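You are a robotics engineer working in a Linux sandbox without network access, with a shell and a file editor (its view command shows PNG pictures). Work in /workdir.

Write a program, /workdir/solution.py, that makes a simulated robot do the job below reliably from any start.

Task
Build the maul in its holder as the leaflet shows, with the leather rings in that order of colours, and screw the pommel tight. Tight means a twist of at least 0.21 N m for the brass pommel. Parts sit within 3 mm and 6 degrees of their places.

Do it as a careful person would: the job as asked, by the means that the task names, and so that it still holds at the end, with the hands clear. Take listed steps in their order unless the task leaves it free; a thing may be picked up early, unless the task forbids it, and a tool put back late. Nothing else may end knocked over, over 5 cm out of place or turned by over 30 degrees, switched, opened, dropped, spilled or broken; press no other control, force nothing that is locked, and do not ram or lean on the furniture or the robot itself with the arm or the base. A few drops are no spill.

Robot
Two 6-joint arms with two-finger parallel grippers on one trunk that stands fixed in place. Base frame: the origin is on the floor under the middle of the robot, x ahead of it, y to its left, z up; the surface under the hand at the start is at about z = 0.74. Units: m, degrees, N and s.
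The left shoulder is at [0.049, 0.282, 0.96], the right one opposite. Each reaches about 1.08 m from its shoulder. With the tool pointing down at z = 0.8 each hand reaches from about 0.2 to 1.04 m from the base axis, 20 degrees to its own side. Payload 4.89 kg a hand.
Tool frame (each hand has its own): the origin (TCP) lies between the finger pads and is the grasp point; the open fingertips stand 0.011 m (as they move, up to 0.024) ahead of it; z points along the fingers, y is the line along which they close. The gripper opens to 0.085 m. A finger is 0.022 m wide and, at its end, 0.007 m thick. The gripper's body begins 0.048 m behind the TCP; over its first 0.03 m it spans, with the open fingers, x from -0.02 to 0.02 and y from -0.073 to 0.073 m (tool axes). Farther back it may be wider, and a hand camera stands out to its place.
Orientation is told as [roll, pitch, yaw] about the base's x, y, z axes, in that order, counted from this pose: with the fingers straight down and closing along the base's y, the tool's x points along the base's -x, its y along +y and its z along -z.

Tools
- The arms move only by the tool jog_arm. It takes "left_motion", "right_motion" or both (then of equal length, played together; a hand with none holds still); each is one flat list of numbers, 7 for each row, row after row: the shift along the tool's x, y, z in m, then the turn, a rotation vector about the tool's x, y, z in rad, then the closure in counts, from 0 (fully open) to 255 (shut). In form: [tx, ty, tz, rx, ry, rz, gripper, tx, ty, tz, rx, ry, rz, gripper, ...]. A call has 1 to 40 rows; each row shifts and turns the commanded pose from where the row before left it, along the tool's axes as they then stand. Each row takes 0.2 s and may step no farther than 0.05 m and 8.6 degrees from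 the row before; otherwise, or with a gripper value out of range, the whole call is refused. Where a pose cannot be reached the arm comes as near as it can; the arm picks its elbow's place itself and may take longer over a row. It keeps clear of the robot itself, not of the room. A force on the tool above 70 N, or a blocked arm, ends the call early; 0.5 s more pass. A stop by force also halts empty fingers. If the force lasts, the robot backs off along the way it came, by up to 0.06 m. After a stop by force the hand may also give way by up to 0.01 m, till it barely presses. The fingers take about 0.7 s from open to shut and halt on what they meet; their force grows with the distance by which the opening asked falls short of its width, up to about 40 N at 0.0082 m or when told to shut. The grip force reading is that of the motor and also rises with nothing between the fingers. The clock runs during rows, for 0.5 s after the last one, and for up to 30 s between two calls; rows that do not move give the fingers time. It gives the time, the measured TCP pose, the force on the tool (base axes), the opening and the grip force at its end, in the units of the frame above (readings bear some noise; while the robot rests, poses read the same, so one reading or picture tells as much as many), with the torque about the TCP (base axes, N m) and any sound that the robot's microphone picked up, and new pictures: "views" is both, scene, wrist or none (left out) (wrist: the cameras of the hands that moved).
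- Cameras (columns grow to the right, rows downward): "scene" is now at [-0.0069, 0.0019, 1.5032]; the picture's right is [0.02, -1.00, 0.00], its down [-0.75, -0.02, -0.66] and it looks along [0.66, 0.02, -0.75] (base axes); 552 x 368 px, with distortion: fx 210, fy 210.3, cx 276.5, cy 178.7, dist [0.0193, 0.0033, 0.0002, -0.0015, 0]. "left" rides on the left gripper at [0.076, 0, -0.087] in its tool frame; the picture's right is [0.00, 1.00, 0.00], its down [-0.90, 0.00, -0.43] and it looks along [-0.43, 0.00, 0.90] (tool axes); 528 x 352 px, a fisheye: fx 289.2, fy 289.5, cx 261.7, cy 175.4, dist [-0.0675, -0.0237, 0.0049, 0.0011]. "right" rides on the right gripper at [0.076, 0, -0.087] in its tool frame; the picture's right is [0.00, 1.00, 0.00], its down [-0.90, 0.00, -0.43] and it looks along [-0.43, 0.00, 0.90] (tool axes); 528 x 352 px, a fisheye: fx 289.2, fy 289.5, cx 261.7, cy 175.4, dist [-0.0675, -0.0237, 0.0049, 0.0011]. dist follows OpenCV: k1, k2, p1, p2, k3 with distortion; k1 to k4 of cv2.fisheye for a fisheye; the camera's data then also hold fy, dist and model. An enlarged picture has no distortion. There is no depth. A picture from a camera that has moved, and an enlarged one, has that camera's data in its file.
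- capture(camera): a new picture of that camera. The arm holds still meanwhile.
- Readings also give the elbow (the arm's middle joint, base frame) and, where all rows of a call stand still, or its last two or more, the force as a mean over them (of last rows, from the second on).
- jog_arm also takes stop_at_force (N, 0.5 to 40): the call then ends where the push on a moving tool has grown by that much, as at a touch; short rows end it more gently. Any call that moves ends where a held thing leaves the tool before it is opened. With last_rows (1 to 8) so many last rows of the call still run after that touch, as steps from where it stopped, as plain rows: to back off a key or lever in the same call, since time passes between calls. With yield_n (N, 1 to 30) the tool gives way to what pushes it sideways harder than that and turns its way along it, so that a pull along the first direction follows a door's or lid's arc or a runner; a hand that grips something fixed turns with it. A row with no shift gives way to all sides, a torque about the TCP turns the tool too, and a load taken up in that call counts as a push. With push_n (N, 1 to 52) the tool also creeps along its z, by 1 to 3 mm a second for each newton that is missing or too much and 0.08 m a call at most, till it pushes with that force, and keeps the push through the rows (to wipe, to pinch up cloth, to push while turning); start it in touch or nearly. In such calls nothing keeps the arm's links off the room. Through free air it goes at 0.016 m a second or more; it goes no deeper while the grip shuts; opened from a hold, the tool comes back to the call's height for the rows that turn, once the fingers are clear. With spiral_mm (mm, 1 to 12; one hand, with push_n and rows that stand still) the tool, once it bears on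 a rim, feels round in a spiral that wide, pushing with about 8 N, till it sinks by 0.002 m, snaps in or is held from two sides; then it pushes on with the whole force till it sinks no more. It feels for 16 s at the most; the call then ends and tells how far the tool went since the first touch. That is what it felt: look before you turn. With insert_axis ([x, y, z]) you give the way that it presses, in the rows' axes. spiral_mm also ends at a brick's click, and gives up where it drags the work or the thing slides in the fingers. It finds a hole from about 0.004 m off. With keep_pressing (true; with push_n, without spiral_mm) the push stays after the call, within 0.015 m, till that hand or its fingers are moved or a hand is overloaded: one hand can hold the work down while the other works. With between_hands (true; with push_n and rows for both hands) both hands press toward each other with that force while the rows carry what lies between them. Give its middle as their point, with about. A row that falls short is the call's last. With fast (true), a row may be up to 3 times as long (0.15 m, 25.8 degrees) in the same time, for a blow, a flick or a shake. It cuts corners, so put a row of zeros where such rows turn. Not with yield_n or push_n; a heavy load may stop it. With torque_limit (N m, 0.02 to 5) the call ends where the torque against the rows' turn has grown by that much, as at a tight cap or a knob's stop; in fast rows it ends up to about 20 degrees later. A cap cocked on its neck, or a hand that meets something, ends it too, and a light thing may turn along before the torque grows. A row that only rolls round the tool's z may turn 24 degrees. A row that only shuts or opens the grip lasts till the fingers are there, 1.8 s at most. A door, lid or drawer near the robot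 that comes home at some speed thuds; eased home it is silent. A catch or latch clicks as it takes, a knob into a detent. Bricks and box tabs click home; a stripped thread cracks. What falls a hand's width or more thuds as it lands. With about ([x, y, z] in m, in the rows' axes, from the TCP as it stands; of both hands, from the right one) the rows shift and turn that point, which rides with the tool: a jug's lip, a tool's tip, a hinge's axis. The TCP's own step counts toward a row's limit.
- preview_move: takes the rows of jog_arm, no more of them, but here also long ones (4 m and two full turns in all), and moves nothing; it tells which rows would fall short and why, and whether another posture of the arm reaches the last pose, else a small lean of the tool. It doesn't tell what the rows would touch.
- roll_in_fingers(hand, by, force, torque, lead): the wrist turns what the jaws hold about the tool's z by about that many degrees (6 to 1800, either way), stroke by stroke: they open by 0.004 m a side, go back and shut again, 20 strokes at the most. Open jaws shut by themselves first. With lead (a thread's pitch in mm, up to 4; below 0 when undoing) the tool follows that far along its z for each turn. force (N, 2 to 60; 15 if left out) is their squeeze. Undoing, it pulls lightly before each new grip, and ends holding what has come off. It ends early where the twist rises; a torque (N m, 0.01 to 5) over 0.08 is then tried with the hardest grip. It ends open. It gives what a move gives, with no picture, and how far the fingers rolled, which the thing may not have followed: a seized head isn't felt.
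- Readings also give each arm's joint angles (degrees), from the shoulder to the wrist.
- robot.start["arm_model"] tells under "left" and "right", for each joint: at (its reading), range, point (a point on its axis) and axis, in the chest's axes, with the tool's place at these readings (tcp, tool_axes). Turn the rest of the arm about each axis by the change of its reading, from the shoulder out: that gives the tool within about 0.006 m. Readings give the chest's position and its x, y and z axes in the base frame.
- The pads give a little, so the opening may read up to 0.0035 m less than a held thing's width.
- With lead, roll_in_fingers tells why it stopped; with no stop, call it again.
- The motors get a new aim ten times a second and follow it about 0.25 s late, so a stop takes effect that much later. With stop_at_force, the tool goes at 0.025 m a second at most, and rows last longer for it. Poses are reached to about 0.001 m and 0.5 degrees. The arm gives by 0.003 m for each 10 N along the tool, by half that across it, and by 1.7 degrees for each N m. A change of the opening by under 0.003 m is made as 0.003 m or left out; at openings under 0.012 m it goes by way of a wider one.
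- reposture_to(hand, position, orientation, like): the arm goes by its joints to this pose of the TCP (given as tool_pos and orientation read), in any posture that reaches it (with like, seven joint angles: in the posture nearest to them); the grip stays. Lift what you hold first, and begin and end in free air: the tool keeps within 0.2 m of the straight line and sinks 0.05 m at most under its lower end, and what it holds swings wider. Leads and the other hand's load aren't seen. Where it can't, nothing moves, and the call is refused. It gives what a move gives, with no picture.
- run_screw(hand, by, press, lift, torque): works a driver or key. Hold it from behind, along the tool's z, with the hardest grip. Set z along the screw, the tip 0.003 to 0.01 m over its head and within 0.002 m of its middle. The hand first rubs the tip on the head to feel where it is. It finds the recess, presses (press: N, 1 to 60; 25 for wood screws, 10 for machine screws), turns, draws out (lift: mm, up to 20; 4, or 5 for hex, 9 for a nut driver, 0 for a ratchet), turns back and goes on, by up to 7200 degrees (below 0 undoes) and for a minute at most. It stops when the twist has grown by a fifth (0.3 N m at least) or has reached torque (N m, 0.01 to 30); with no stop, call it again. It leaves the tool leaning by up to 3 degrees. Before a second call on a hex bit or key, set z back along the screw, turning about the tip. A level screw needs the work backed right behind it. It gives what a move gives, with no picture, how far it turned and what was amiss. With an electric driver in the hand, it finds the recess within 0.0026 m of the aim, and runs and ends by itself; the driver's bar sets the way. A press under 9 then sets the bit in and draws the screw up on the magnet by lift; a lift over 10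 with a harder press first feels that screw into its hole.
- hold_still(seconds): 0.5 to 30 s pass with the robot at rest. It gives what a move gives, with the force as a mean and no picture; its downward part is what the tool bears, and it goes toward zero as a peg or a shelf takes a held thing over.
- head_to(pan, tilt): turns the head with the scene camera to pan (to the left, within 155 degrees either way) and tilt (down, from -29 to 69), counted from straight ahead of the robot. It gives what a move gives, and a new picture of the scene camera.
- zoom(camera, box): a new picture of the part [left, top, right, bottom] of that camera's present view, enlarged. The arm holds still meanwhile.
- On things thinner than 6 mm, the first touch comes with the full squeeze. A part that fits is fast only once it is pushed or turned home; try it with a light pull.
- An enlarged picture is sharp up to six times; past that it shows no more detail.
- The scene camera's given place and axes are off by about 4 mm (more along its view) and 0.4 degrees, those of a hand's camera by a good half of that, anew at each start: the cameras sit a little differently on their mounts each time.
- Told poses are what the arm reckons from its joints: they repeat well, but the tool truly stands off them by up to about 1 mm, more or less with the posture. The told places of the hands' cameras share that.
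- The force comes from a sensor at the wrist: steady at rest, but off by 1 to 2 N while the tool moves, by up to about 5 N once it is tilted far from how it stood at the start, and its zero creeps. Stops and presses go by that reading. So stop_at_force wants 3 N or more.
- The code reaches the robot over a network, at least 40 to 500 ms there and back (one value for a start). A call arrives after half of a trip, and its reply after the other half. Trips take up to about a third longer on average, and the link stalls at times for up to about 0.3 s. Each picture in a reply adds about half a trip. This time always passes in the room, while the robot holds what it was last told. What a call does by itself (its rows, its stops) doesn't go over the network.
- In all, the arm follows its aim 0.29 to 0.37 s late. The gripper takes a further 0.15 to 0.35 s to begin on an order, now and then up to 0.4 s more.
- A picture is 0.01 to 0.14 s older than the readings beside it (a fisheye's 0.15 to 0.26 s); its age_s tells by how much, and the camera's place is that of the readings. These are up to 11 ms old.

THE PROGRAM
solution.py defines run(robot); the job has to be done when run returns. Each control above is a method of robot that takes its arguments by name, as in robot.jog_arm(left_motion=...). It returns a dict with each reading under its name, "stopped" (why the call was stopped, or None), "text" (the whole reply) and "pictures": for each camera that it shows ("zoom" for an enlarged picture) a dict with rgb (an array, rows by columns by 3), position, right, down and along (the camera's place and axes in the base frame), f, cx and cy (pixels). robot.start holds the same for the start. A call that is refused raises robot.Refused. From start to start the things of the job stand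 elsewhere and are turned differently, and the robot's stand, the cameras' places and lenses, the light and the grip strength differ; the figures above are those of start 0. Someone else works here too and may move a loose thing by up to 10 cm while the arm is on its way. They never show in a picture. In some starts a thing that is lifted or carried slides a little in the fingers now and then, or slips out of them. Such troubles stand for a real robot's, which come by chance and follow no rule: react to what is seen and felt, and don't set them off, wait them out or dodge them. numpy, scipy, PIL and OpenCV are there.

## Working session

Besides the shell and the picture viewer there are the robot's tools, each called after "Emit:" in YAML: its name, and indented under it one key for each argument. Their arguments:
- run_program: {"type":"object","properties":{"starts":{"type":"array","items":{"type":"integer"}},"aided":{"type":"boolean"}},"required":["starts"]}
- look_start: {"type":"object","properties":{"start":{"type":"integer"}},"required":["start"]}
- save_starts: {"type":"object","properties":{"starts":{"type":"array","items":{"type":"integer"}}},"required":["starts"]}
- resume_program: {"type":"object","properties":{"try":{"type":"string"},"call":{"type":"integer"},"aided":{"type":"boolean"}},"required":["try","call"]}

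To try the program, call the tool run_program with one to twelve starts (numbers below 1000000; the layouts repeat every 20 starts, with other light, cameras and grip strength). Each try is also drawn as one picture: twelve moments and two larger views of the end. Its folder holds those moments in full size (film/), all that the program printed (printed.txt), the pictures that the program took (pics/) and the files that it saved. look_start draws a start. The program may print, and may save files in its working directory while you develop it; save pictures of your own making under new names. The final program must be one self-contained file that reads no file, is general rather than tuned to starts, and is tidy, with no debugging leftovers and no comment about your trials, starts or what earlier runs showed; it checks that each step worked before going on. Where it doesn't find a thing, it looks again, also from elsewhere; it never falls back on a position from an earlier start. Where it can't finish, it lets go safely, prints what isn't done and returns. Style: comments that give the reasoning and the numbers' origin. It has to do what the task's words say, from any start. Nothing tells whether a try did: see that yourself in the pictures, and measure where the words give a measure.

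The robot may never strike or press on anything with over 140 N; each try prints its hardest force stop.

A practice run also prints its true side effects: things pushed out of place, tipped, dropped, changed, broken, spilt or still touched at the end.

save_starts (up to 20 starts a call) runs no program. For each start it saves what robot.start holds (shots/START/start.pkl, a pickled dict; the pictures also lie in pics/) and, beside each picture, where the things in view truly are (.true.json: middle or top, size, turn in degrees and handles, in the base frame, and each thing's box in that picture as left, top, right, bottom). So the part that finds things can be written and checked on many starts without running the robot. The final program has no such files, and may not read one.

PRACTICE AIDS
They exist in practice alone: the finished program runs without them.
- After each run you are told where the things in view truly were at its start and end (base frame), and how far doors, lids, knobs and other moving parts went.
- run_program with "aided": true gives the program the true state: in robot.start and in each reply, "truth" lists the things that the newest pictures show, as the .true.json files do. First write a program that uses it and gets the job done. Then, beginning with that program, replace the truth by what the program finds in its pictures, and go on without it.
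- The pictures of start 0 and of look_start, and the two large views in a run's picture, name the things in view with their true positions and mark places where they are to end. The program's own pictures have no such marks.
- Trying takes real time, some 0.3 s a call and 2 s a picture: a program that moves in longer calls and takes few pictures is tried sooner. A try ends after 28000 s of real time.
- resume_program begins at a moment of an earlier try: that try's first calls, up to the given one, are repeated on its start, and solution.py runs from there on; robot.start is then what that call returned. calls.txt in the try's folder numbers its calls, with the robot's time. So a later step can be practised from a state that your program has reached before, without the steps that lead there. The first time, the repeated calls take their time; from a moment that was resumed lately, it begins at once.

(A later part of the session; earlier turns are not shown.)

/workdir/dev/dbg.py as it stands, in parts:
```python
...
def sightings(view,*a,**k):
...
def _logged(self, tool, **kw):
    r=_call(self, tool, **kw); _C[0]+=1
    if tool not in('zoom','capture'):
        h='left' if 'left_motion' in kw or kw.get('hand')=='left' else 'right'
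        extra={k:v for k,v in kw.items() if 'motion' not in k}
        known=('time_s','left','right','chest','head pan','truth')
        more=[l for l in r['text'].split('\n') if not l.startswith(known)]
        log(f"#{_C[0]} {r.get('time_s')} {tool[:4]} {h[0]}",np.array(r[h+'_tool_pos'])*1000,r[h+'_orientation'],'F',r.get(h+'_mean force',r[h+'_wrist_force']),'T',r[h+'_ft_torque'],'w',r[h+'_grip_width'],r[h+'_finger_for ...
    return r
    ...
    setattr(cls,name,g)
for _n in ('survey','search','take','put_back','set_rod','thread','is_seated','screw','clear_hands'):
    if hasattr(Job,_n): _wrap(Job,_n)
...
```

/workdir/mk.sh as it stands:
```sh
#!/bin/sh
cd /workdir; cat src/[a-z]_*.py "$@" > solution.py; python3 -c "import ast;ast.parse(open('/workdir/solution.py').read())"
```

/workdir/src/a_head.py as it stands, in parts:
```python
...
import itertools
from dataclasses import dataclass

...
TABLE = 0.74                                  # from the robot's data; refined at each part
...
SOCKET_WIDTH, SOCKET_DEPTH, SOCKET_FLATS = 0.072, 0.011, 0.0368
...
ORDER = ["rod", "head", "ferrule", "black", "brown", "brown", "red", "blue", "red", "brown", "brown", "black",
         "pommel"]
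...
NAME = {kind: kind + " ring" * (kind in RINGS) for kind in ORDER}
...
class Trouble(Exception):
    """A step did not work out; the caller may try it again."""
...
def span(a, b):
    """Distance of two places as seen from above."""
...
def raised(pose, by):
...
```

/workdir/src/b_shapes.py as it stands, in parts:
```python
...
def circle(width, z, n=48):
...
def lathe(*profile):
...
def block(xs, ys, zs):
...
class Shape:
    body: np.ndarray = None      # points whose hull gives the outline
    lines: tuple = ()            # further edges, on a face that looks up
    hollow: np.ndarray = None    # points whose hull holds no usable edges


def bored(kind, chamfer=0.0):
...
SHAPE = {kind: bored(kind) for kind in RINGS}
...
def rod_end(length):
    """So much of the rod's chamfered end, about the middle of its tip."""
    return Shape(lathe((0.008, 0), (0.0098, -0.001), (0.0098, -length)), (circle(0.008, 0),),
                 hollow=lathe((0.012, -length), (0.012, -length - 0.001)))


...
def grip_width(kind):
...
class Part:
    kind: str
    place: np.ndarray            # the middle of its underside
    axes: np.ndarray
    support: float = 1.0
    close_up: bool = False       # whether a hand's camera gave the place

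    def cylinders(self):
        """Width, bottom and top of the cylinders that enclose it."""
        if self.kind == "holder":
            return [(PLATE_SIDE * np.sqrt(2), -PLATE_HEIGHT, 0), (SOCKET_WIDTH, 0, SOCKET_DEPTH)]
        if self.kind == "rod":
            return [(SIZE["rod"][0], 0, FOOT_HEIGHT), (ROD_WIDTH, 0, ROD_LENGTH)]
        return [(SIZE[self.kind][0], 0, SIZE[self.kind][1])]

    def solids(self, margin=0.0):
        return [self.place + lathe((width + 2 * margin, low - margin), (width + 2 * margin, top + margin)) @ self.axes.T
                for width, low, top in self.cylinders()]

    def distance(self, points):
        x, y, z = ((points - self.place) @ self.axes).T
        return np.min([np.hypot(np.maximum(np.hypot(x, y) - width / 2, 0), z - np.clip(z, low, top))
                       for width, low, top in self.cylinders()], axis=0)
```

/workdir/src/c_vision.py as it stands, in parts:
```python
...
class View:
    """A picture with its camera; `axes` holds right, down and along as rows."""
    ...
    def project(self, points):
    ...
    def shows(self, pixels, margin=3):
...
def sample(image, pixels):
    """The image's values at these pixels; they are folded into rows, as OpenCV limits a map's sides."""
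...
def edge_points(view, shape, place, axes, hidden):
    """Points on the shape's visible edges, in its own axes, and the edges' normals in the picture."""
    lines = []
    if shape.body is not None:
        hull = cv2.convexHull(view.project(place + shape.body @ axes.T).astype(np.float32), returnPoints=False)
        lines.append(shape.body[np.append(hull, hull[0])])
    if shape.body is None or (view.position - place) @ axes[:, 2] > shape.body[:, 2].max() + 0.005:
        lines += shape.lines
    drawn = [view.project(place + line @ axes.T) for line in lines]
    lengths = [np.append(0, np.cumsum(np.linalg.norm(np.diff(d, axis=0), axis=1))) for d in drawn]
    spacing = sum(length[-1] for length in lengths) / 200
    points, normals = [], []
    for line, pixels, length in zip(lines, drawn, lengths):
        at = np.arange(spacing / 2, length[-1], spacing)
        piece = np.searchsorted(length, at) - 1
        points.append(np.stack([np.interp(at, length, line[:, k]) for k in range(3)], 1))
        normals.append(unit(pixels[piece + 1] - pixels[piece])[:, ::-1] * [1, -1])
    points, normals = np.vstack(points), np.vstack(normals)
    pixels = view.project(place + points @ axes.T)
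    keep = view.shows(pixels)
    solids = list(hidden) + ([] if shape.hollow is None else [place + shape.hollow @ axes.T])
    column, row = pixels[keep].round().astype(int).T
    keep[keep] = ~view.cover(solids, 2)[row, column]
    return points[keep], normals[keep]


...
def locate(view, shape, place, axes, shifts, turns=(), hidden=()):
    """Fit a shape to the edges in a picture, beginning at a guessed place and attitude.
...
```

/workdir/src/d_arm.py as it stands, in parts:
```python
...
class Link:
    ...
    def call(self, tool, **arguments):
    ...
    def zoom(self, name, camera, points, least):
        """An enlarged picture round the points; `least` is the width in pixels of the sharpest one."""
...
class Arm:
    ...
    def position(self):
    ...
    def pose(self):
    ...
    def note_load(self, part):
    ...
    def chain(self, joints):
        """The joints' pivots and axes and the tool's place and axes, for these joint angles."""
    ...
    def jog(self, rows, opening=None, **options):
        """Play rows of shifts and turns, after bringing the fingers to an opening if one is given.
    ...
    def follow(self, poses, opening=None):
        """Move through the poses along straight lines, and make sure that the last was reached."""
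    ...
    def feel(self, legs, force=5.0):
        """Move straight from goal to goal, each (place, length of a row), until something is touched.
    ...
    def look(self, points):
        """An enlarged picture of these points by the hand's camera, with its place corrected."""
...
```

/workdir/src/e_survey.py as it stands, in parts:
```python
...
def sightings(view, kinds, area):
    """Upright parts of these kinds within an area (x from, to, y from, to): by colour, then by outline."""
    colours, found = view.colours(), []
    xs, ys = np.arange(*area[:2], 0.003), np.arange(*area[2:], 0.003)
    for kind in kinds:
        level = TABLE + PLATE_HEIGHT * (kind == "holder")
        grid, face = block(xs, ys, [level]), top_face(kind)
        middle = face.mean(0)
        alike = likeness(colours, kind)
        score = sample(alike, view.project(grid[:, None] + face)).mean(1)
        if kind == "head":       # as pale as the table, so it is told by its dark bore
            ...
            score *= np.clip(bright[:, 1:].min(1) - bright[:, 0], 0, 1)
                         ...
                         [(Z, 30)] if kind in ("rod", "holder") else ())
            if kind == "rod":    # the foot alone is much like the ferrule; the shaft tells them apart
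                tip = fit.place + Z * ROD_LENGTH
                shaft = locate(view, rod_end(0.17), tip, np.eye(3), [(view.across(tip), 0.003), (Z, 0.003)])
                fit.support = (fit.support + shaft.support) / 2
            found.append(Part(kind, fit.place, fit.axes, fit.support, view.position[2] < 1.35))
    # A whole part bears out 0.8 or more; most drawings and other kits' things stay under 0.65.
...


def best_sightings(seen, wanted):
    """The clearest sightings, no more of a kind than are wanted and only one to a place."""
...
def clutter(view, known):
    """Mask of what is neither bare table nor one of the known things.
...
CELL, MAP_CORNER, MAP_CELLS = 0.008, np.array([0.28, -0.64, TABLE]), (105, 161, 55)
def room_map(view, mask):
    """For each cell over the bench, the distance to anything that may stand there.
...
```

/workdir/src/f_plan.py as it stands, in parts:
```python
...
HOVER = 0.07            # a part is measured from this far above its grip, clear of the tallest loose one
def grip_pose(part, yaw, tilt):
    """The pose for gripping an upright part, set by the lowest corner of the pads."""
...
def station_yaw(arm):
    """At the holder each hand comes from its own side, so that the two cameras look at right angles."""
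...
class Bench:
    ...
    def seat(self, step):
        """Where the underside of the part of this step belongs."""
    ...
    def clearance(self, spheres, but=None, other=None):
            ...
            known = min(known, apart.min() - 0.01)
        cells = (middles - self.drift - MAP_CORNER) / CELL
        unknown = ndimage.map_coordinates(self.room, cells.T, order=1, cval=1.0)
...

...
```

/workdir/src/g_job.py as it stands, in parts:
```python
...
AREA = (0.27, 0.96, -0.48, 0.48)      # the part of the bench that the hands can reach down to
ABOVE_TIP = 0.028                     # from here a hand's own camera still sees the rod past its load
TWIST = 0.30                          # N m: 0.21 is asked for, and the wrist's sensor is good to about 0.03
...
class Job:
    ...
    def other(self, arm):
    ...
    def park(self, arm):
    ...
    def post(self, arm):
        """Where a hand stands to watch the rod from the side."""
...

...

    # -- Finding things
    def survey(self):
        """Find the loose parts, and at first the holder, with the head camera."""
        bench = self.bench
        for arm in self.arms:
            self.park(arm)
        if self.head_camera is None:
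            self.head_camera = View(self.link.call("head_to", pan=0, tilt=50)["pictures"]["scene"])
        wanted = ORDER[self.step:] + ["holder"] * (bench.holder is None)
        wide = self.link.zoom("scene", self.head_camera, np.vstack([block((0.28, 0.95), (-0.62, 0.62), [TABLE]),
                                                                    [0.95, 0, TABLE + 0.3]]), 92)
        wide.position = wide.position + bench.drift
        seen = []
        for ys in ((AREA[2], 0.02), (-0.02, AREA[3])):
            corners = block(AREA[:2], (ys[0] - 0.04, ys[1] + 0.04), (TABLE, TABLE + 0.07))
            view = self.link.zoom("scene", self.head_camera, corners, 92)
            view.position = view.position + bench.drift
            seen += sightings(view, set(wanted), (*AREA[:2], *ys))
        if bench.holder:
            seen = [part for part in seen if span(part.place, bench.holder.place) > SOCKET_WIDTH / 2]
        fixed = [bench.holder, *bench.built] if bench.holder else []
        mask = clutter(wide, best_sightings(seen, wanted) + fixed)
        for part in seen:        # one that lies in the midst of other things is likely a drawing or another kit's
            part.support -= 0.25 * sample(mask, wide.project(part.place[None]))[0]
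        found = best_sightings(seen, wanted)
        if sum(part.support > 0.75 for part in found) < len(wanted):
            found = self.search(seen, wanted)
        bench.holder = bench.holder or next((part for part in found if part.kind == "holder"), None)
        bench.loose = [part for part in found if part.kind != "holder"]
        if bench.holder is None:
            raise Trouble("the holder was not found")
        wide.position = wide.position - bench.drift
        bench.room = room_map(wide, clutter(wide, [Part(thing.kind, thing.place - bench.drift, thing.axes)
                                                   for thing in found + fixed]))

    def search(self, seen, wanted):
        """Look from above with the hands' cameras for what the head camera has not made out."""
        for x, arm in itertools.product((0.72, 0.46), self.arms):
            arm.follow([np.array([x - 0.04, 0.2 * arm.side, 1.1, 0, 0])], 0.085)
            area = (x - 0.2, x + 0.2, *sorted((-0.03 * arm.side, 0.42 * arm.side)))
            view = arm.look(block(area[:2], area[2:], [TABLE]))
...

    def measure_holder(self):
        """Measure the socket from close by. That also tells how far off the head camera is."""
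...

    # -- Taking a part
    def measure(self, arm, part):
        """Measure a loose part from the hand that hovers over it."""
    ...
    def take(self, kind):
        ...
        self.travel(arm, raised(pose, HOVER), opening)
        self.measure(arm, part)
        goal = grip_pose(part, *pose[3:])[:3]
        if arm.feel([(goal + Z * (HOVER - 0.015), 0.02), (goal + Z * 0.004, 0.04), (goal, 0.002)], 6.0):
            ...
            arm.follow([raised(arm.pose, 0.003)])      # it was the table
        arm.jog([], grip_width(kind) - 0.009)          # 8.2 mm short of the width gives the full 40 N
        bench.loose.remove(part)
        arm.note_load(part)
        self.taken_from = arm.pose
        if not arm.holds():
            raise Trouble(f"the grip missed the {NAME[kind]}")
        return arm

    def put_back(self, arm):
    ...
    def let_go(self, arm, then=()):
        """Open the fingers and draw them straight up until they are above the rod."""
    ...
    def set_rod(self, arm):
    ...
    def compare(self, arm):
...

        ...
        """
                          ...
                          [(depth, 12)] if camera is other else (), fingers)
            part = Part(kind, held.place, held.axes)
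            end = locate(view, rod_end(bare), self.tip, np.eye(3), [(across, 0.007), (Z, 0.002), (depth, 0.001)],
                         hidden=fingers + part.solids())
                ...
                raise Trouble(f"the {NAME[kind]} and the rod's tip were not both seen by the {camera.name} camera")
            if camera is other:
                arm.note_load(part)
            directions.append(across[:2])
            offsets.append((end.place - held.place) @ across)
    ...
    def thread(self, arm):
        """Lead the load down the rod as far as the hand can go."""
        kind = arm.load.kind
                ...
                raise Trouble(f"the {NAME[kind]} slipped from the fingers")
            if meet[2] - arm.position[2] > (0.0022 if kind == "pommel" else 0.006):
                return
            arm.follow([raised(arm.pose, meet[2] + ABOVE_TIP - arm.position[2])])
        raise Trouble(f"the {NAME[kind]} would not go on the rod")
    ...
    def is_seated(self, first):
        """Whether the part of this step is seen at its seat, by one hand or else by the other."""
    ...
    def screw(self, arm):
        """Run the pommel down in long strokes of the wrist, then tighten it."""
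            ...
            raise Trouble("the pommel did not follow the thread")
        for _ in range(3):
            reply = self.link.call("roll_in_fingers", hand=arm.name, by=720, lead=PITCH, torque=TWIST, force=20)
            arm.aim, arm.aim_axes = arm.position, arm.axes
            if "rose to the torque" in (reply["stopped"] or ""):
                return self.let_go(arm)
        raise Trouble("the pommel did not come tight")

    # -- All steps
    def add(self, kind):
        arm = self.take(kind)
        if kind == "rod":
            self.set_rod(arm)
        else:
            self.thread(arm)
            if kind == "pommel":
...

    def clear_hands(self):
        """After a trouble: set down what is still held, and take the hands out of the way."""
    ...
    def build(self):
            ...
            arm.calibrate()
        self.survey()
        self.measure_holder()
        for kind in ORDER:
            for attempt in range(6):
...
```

View /workdir/pics/v.png

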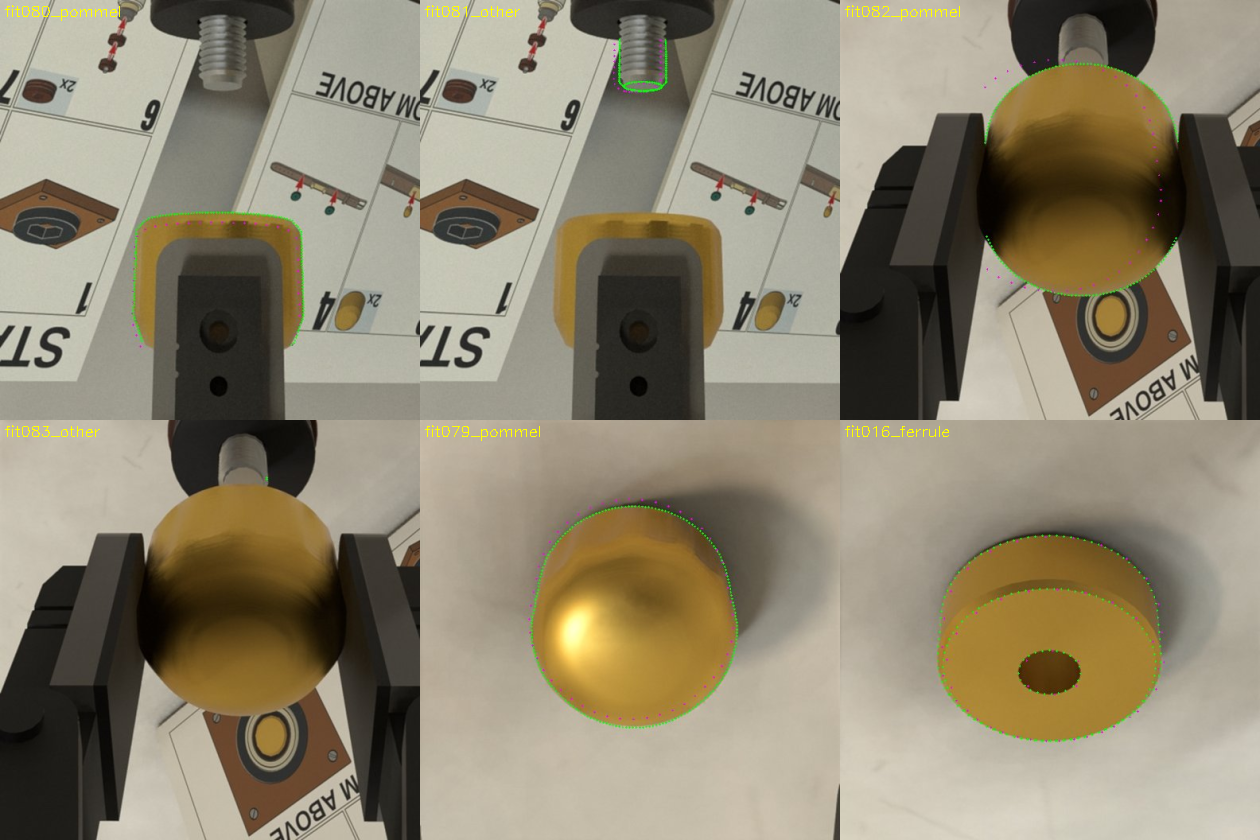

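```bash
cd /workdir && python3 - <<'EOF'
def sub(p, old, new):
    s=open(p).read(); assert s.count(old)==1,(p,old,s.count(old)); open(p,'w').write(s.replace(old,new))
def between(p, a, b, new):
    s=open(p).read(); i=s.index(a); j=s.index(b,i); open(p,'w').write(s[:i]+new+s[j:])
sub('src/b_shapes.py','''    hollow: np.ndarray = None    # points whose hull holds no usable edges
''','''    hollow: np.ndarray = None    # points whose hull holds no usable edges
    cut: bool = False            # whether the thing goes on below the body's lowest points
''')
sub('src/b_shapes.py','''(circle(0.008, 0),),
                 hollow=lathe((0.012, -length), (0.012, -length - 0.001)))''','''(circle(0.008, 0),), cut=True)''')
sub('src/c_vision.py','''    keep = view.shows(pixels)
''','''    keep = view.shows(pixels)
    if shape.cut:
        keep &= points[:, 2] > shape.body[:, 2].min() + 0.0005
''')
sub('src/b_shapes.py','''    close_up: bool = False       # whether a hand's camera gave the place
''','')
sub('src/e_survey.py',', fit.support, view.position[2] < 1.35))',', fit.support))')
between('src/g_job.py','    # -- Finding things','    # -- Taking a part','''    # -- Finding things
    def head_view(self, points):
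        view = self.link.zoom("scene", self.head_camera, points, 92)        # 552 / 6: sharp up to six times
        view.position = view.position + self.bench.drift
        return view

    def scan(self, kinds):
        """Sightings by the head camera, in two enlarged halves of the bench."""
        seen = []
        for ys in ((AREA[2], 0.02), (-0.02, AREA[3])):
            view = self.head_view(block(AREA[:2], (ys[0] - 0.04, ys[1] + 0.04), (TABLE, TABLE + 0.07)))
            seen += sightings(view, kinds, (*AREA[:2], *ys))
        return seen

    def search(self, kinds):
        """Sightings by the hands' cameras from above, one quarter of the bench after another."""
        for x, arm in itertools.product((0.72, 0.46), self.arms):
            arm.follow([np.array([x - 0.04, 0.2 * arm.side, 1.1, 0, 0])], 0.085)
            area = (x - 0.2, x + 0.2, *sorted((-0.03 * arm.side, 0.42 * arm.side)))
            view = arm.look(block(area[:2], area[2:], [TABLE]))
            self.park(arm)
            yield sightings(view, kinds, area)

    def find_holder(self):
        """Find the socket and measure it from close by. That also tells how far off the head camera is."""
        self.head_camera = View(self.link.call("head_to", pan=0, tilt=50)["pictures"]["scene"])
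        from_head = self.scan({"holder"})
        for seen in itertools.chain([from_head], self.search({"holder"})):
            for guess, arm in itertools.product(best_sightings(seen, ["holder"] * 2), self.arms):
                arm.follow([np.array([*(guess.place + Z * 0.29), station_yaw(arm), 0])], 0.075)     # above all else
                view = arm.look(guess.place + circle(SOCKET_WIDTH + 0.06, 0.005))
                fit = locate(view, SHAPE["holder"], guess.place, guess.axes, [(X, 0.028), (Y, 0.028), (Z, 0.001)],
                             [(Z, 8)])
                self.park(arm)
                if fit.support > 0.7:
                    self.bench.holder = Part("holder", fit.place, fit.axes)
                    self.bench.drift = (fit.place - guess.place) * [1, 1, 0] * (seen is from_head)
                    return
        raise Trouble("the holder was not found")

    def survey(self):
        """Find the loose parts, and map whatever else stands on the bench."""
        bench, wanted = self.bench, ORDER[self.step:]
        fixed = [bench.holder, *bench.built]
        for arm in self.arms:
            self.park(arm)
        wide = self.head_view(np.vstack([block((0.28, 0.95), (-0.62, 0.62), [TABLE]), [0.95, 0, TABLE + 0.3]]))
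        seen = []
        for more in itertools.chain([self.scan(set(wanted))], self.search(set(wanted))):
            seen += [part for part in more if span(part.place, bench.holder.place) > SOCKET_WIDTH / 2]
            # What lies in the midst of other things is likely a drawing, or belongs to another kit.
            crowded = clutter(wide, seen + fixed)
            bench.loose = best_sightings(
                [replace(part, support=part.support - 0.3 * sample(crowded, wide.project(part.place))) for part in seen],
                wanted)
            if sum(part.support > 0.72 for part in bench.loose) == len(wanted):
                break
        bench.room = room_map(wide, clutter(wide, bench.loose + fixed))

''')
sub('src/a_head.py','import dataclass','import dataclass, replace')
sub('src/f_plan.py','(middles - self.drift - MAP_CORNER)','(middles - MAP_CORNER)')
sub('src/g_job.py','''        self.survey()
        self.measure_holder()
''','''        self.find_holder()
        self.survey()
''')
sub('src/g_job.py','ABOVE_TIP = 0.028  ','ABOVE_TIP = 0.036  ')
between('src/g_job.py','''        self.measure(arm, part)
        goal = grip''','''        arm.jog([], grip_width(kind) - 0.009)''','''        for _ in range(3):
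            self.measure(arm, part)
            goal = grip_pose(part, *pose[3:])[:3]
            if arm.feel([(goal + Z * (HOVER - 0.015), 0.02), (goal + Z * 0.004, 0.04), (goal, 0.002)], 6.0):
                if arm.position[2] - goal[2] > 0.003:
                    raise Trouble(f"the {arm.name} hand met something on its way down")
                arm.follow([raised(arm.pose, 0.003)])      # it was the table
            self.measure(arm, part)                        # someone may have moved it meanwhile
            if span(grip_pose(part, *pose[3:]), arm.position) < 0.003:
                break
            arm.follow([raised(arm.pose, HOVER)])
        else:
            raise Trouble(f"the {arm.name} hand did not get round the {NAME[kind]}")
''')
sub('src/g_job.py','''            raise Trouble(f"the grip missed the {NAME[kind]}")
''','''            raise Trouble(f"the grip missed the {NAME[kind]}")
        arm.follow([raised(arm.pose, 0.04)])
''')
sub('src/g_job.py','''            part = Part(kind, held.place, held.axes)
            end =''','''            part = Part(kind, held.place - depth * ((held.place - part.place) @ depth), held.axes)
            end =''')
sub('src/g_job.py','''            if camera is other:
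                arm.note_load(part)
''','''            arm.note_load(part)
''')
sub('src/g_job.py','''        """Lead the load down the rod as far as the hand can go."""''','''        """Lead the load down the rod as far as the hand can go; tells whether it was felt to meet its seat."""''')
sub('src/g_job.py','''            if meet[2] - arm.position[2] > (0.0022 if kind == "pommel" else 0.006):
                return
''','''            sunk = meet[2] - arm.position[2]
            if sunk > (0.0022 if kind == "pommel" else 0.006):
                return bool(stopped) and abs(sunk - depth) < 0.0025
''')
between('src/g_job.py','''        if kind == "rod":
            self.set_rod(arm)''','    def clear_hands','''        felt_home = False
        if kind == "rod":
            self.set_rod(arm)
        elif kind == "pommel":
            self.thread(arm)
            self.screw(arm)
        else:
            felt_home = self.thread(arm)
            self.let_go(arm, [self.post(arm)])
        if not felt_home and not self.is_seated(self.other(arm)):
            raise Trouble(f"the {NAME[kind]} is not at its seat")

''')
EOF
sed -i "s/for _n in ('survey','search',/for _n in ('survey','find_holder',/" dev/dbg.py
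sed -i "s/more=\[l for l in r\['text'\].split('\\\\n') if not l.startswith(known)\]/more=[l for l in r['text'].split('\\\\n') if not l.startswith(known) and l!=r['stopped']]/; s/r\['stopped'\] or '',more/(r['stopped'] or '').split('; the commanded')[0].replace('the force on the tool changed by as much as was asked','FORCE'),more/" dev/dbg.py; grep -n "more" dev/dbg.py; ./mk.sh dev/dbg.py
```

```text
43:        more=[l for l in r['text'].split('\n') if not l.startswith(known) and l!=r['stopped']]
44:        log(f"#{_C[0]} {r.get('time_s')} {tool[:4]} {h[0]}",np.array(r[h+'_tool_pos'])*1000,r[h+'_orientation'],'F',r.get(h+'_mean force',r[h+'_wrist_force']),'T',r[h+'_ft_torque'],'w',r[h+'_grip_width'],r[h+'_finger_force'],extra or '',(r['stopped'] or '').split('; the commanded')[0].replace('the force on the tool changed by as much as was asked','FORCE'),more or '')
```

Emit:
run_program:
  starts: [1,3]

```text
start 1: the program ran to its end; ended at 537 s after 212 calls; force stops 0; side effects: none; picture: runs/015_start1/film.png
truly, at the start (base frame, m): core rod middle [0.414, 0.009, 0.84], turned 80.0 degrees; maul head middle [0.743, 0.034, 0.771], turned -123.0 degrees; brass ferrule middle [0.532, 0.152, 0.746], turned 37.0 degrees; leather ring middle [0.686, -0.124, 0.745], turned -115.0 degrees; leather ring middle [0.56, -0.093, 0.745], turned 101.0 degrees; leather ring middle [0.574, 0.275, 0.745], turned -178.0 degrees; leather ring middle [0.715, 0.359, 0.745], turned -32.0 degrees; leather ring middle [0.564, 0.01, 0.745], turned 112.0 degrees; leather ring middle [0.433, 0.197, 0.745], turned 143.0 degrees; leather ring middle [0.491, -0.096, 0.745], turned -158.0 degrees; leather ring middle [0.66, 0.288, 0.745], turned 100.0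 degrees; leather ring middle [0.766, 0.29, 0.745], turned -102.0 degrees; brass pommel middle [0.625, -0.016, 0.752], turned 1.0 degrees; pony jaw middle [0.558, -0.289, 0.831], turned -90.0 degrees; pony jaw middle [0.48, -0.289, 0.831], turned -90.0 degrees; silver concho middle [0.705, 0.432, 0.762], turned 90.0 degrees
truly, at the end (base frame, m): core rod middle [0.65, 0.13, 0.852], turned 89.0 degrees; maul head middle [0.65, 0.13, 0.796], turned -154.0 degrees; brass ferrule middle [0.651, 0.13, 0.833], turned 35.0 degrees; leather ring middle [0.65, 0.13, 0.932], turned -116.0 degrees; leather ring middle [0.65, 0.13, 0.91], turned 101.0 degrees; leather ring middle [0.65, 0.13, 0.866], turned -179.0 degrees; leather ring middle [0.65, 0.13, 0.899], turned -32.0 degrees; leather ring middle [0.65, 0.13, 0.888], turned 112.0 degrees; leather ring middle [0.65, 0.13, 0.877], turned 140.0 degrees; leather ring middle [0.65, 0.13, 0.921], turned -158.0 degrees; leather ring middle [0.65, 0.13, 0.855], turned 99.0 degrees; leather ring middle [0.651, 0.13, 0.844], turned -118.0 degrees; brass pommel middle [0.65, 0.13, 0.958], turned -146.0 degrees; maul leaflet middle [0.919, 0.1, 0.873], turned -90.0 degrees; pony jaw middle [0.558, -0.289, 0.831], turned -90.0 degrees; pony jaw middle [0.48, -0.289, 0.831], turned -90.0 degrees
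Step 7, red ring: the red ring is no longer where it was seen.
Step 13, pommel: the pommel did not follow the thread.
Step 13, pommel: the left arm fell short: out of reach.
Step 13, pommel: the left arm fell short: out of reach.
Step 13, pommel: the left arm fell short: out of reach.
Step 13, pommel: the left arm fell short: out of reach.
Step 13, pommel: the left arm fell short: out of reach.
Not finished: the pommel could not be fitted. Still to do: pommel.
The hands could not be taken clear: the left arm fell short: out of reach.

start 3: the program ran to its end; ended at 617 s after 250 calls; force stops 0; side effects: none; picture: runs/015_start3/film.png
truly, at the start (base frame, m): core rod middle [0.354, -0.226, 0.84], turned -106.0 degrees; maul head middle [0.656, -0.096, 0.771], turned 32.0 degrees; brass ferrule middle [0.751, -0.222, 0.746], turned -53.0 degrees; leather ring middle [0.679, -0.264, 0.745], turned -54.0 degrees; leather ring middle [0.721, 0.029, 0.745], turned 180.0 degrees; leather ring middle [0.656, 0.173, 0.745], turned -169.0 degrees; leather ring middle [0.468, 0.029, 0.745], turned -6.0 degrees; leather ring middle [0.566, -0.18, 0.745], turned 165.0 degrees; leather ring middle [0.42, 0.165, 0.745], turned -7.0 degrees; leather ring middle [0.477, -0.074, 0.745], turned 49.0 degrees; leather ring middle [0.482, 0.167, 0.745], turned -139.0 degrees; leather ring middle [0.691, 0.108, 0.745], turned 45.0 degrees; brass pommel middle [0.737, -0.083, 0.752], turned 153.0 degrees; pony jaw middle [0.508, -0.389, 0.831], turned -90.0 degrees; pony jaw middle [0.43, -0.389, 0.831], turned -90.0 degrees; spacer block middle [0.352, -0.395, 0.793], turned -90.0 degrees
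truly, at the end (base frame, m): core rod middle [0.6, 0.03, 0.852], turned -89.0 degrees; maul head middle [0.6, 0.03, 0.796], turned 93.0 degrees; brass ferrule middle [0.6, 0.03, 0.833], turned 67.0 degrees; leather ring middle [0.6, 0.03, 0.932], turned 80.0 degrees; leather ring middle [0.6, 0.03, 0.921], turned -166.0 degrees; leather ring middle [0.6, 0.03, 0.855], turned -170.0 degrees; leather ring middle [0.6, 0.03, 0.899], turned -7.0 degrees; leather ring middle [0.6, 0.03, 0.888], turned -91.0 degrees; leather ring middle [0.6, 0.03, 0.877], turned -8.0 degrees; leather ring middle [0.6, 0.03, 0.91], turned 44.0 degrees; leather ring middle [0.6, 0.03, 0.866], turned -140.0 degrees; leather ring middle [0.6, 0.03, 0.844], turned 73.0 degrees; brass pommel middle [0.6, 0.03, 0.95], turned 126.0 degrees; pony jaw middle [0.508, -0.389, 0.831], turned -90.0 degrees; pony jaw middle [0.43, -0.389, 0.831], turned -90.0 degrees; spacer block middle [0.352, -0.395, 0.793], turned -90.0 degrees
Step 1, rod: the right arm fell short: stopped in row 7 (right hand): the held thing left the tool; the commanded pose is now the measured one.
Step 1, rod: the rod's foot is not to be seen under the hand.
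The maul is built and its pommel is tight.
```

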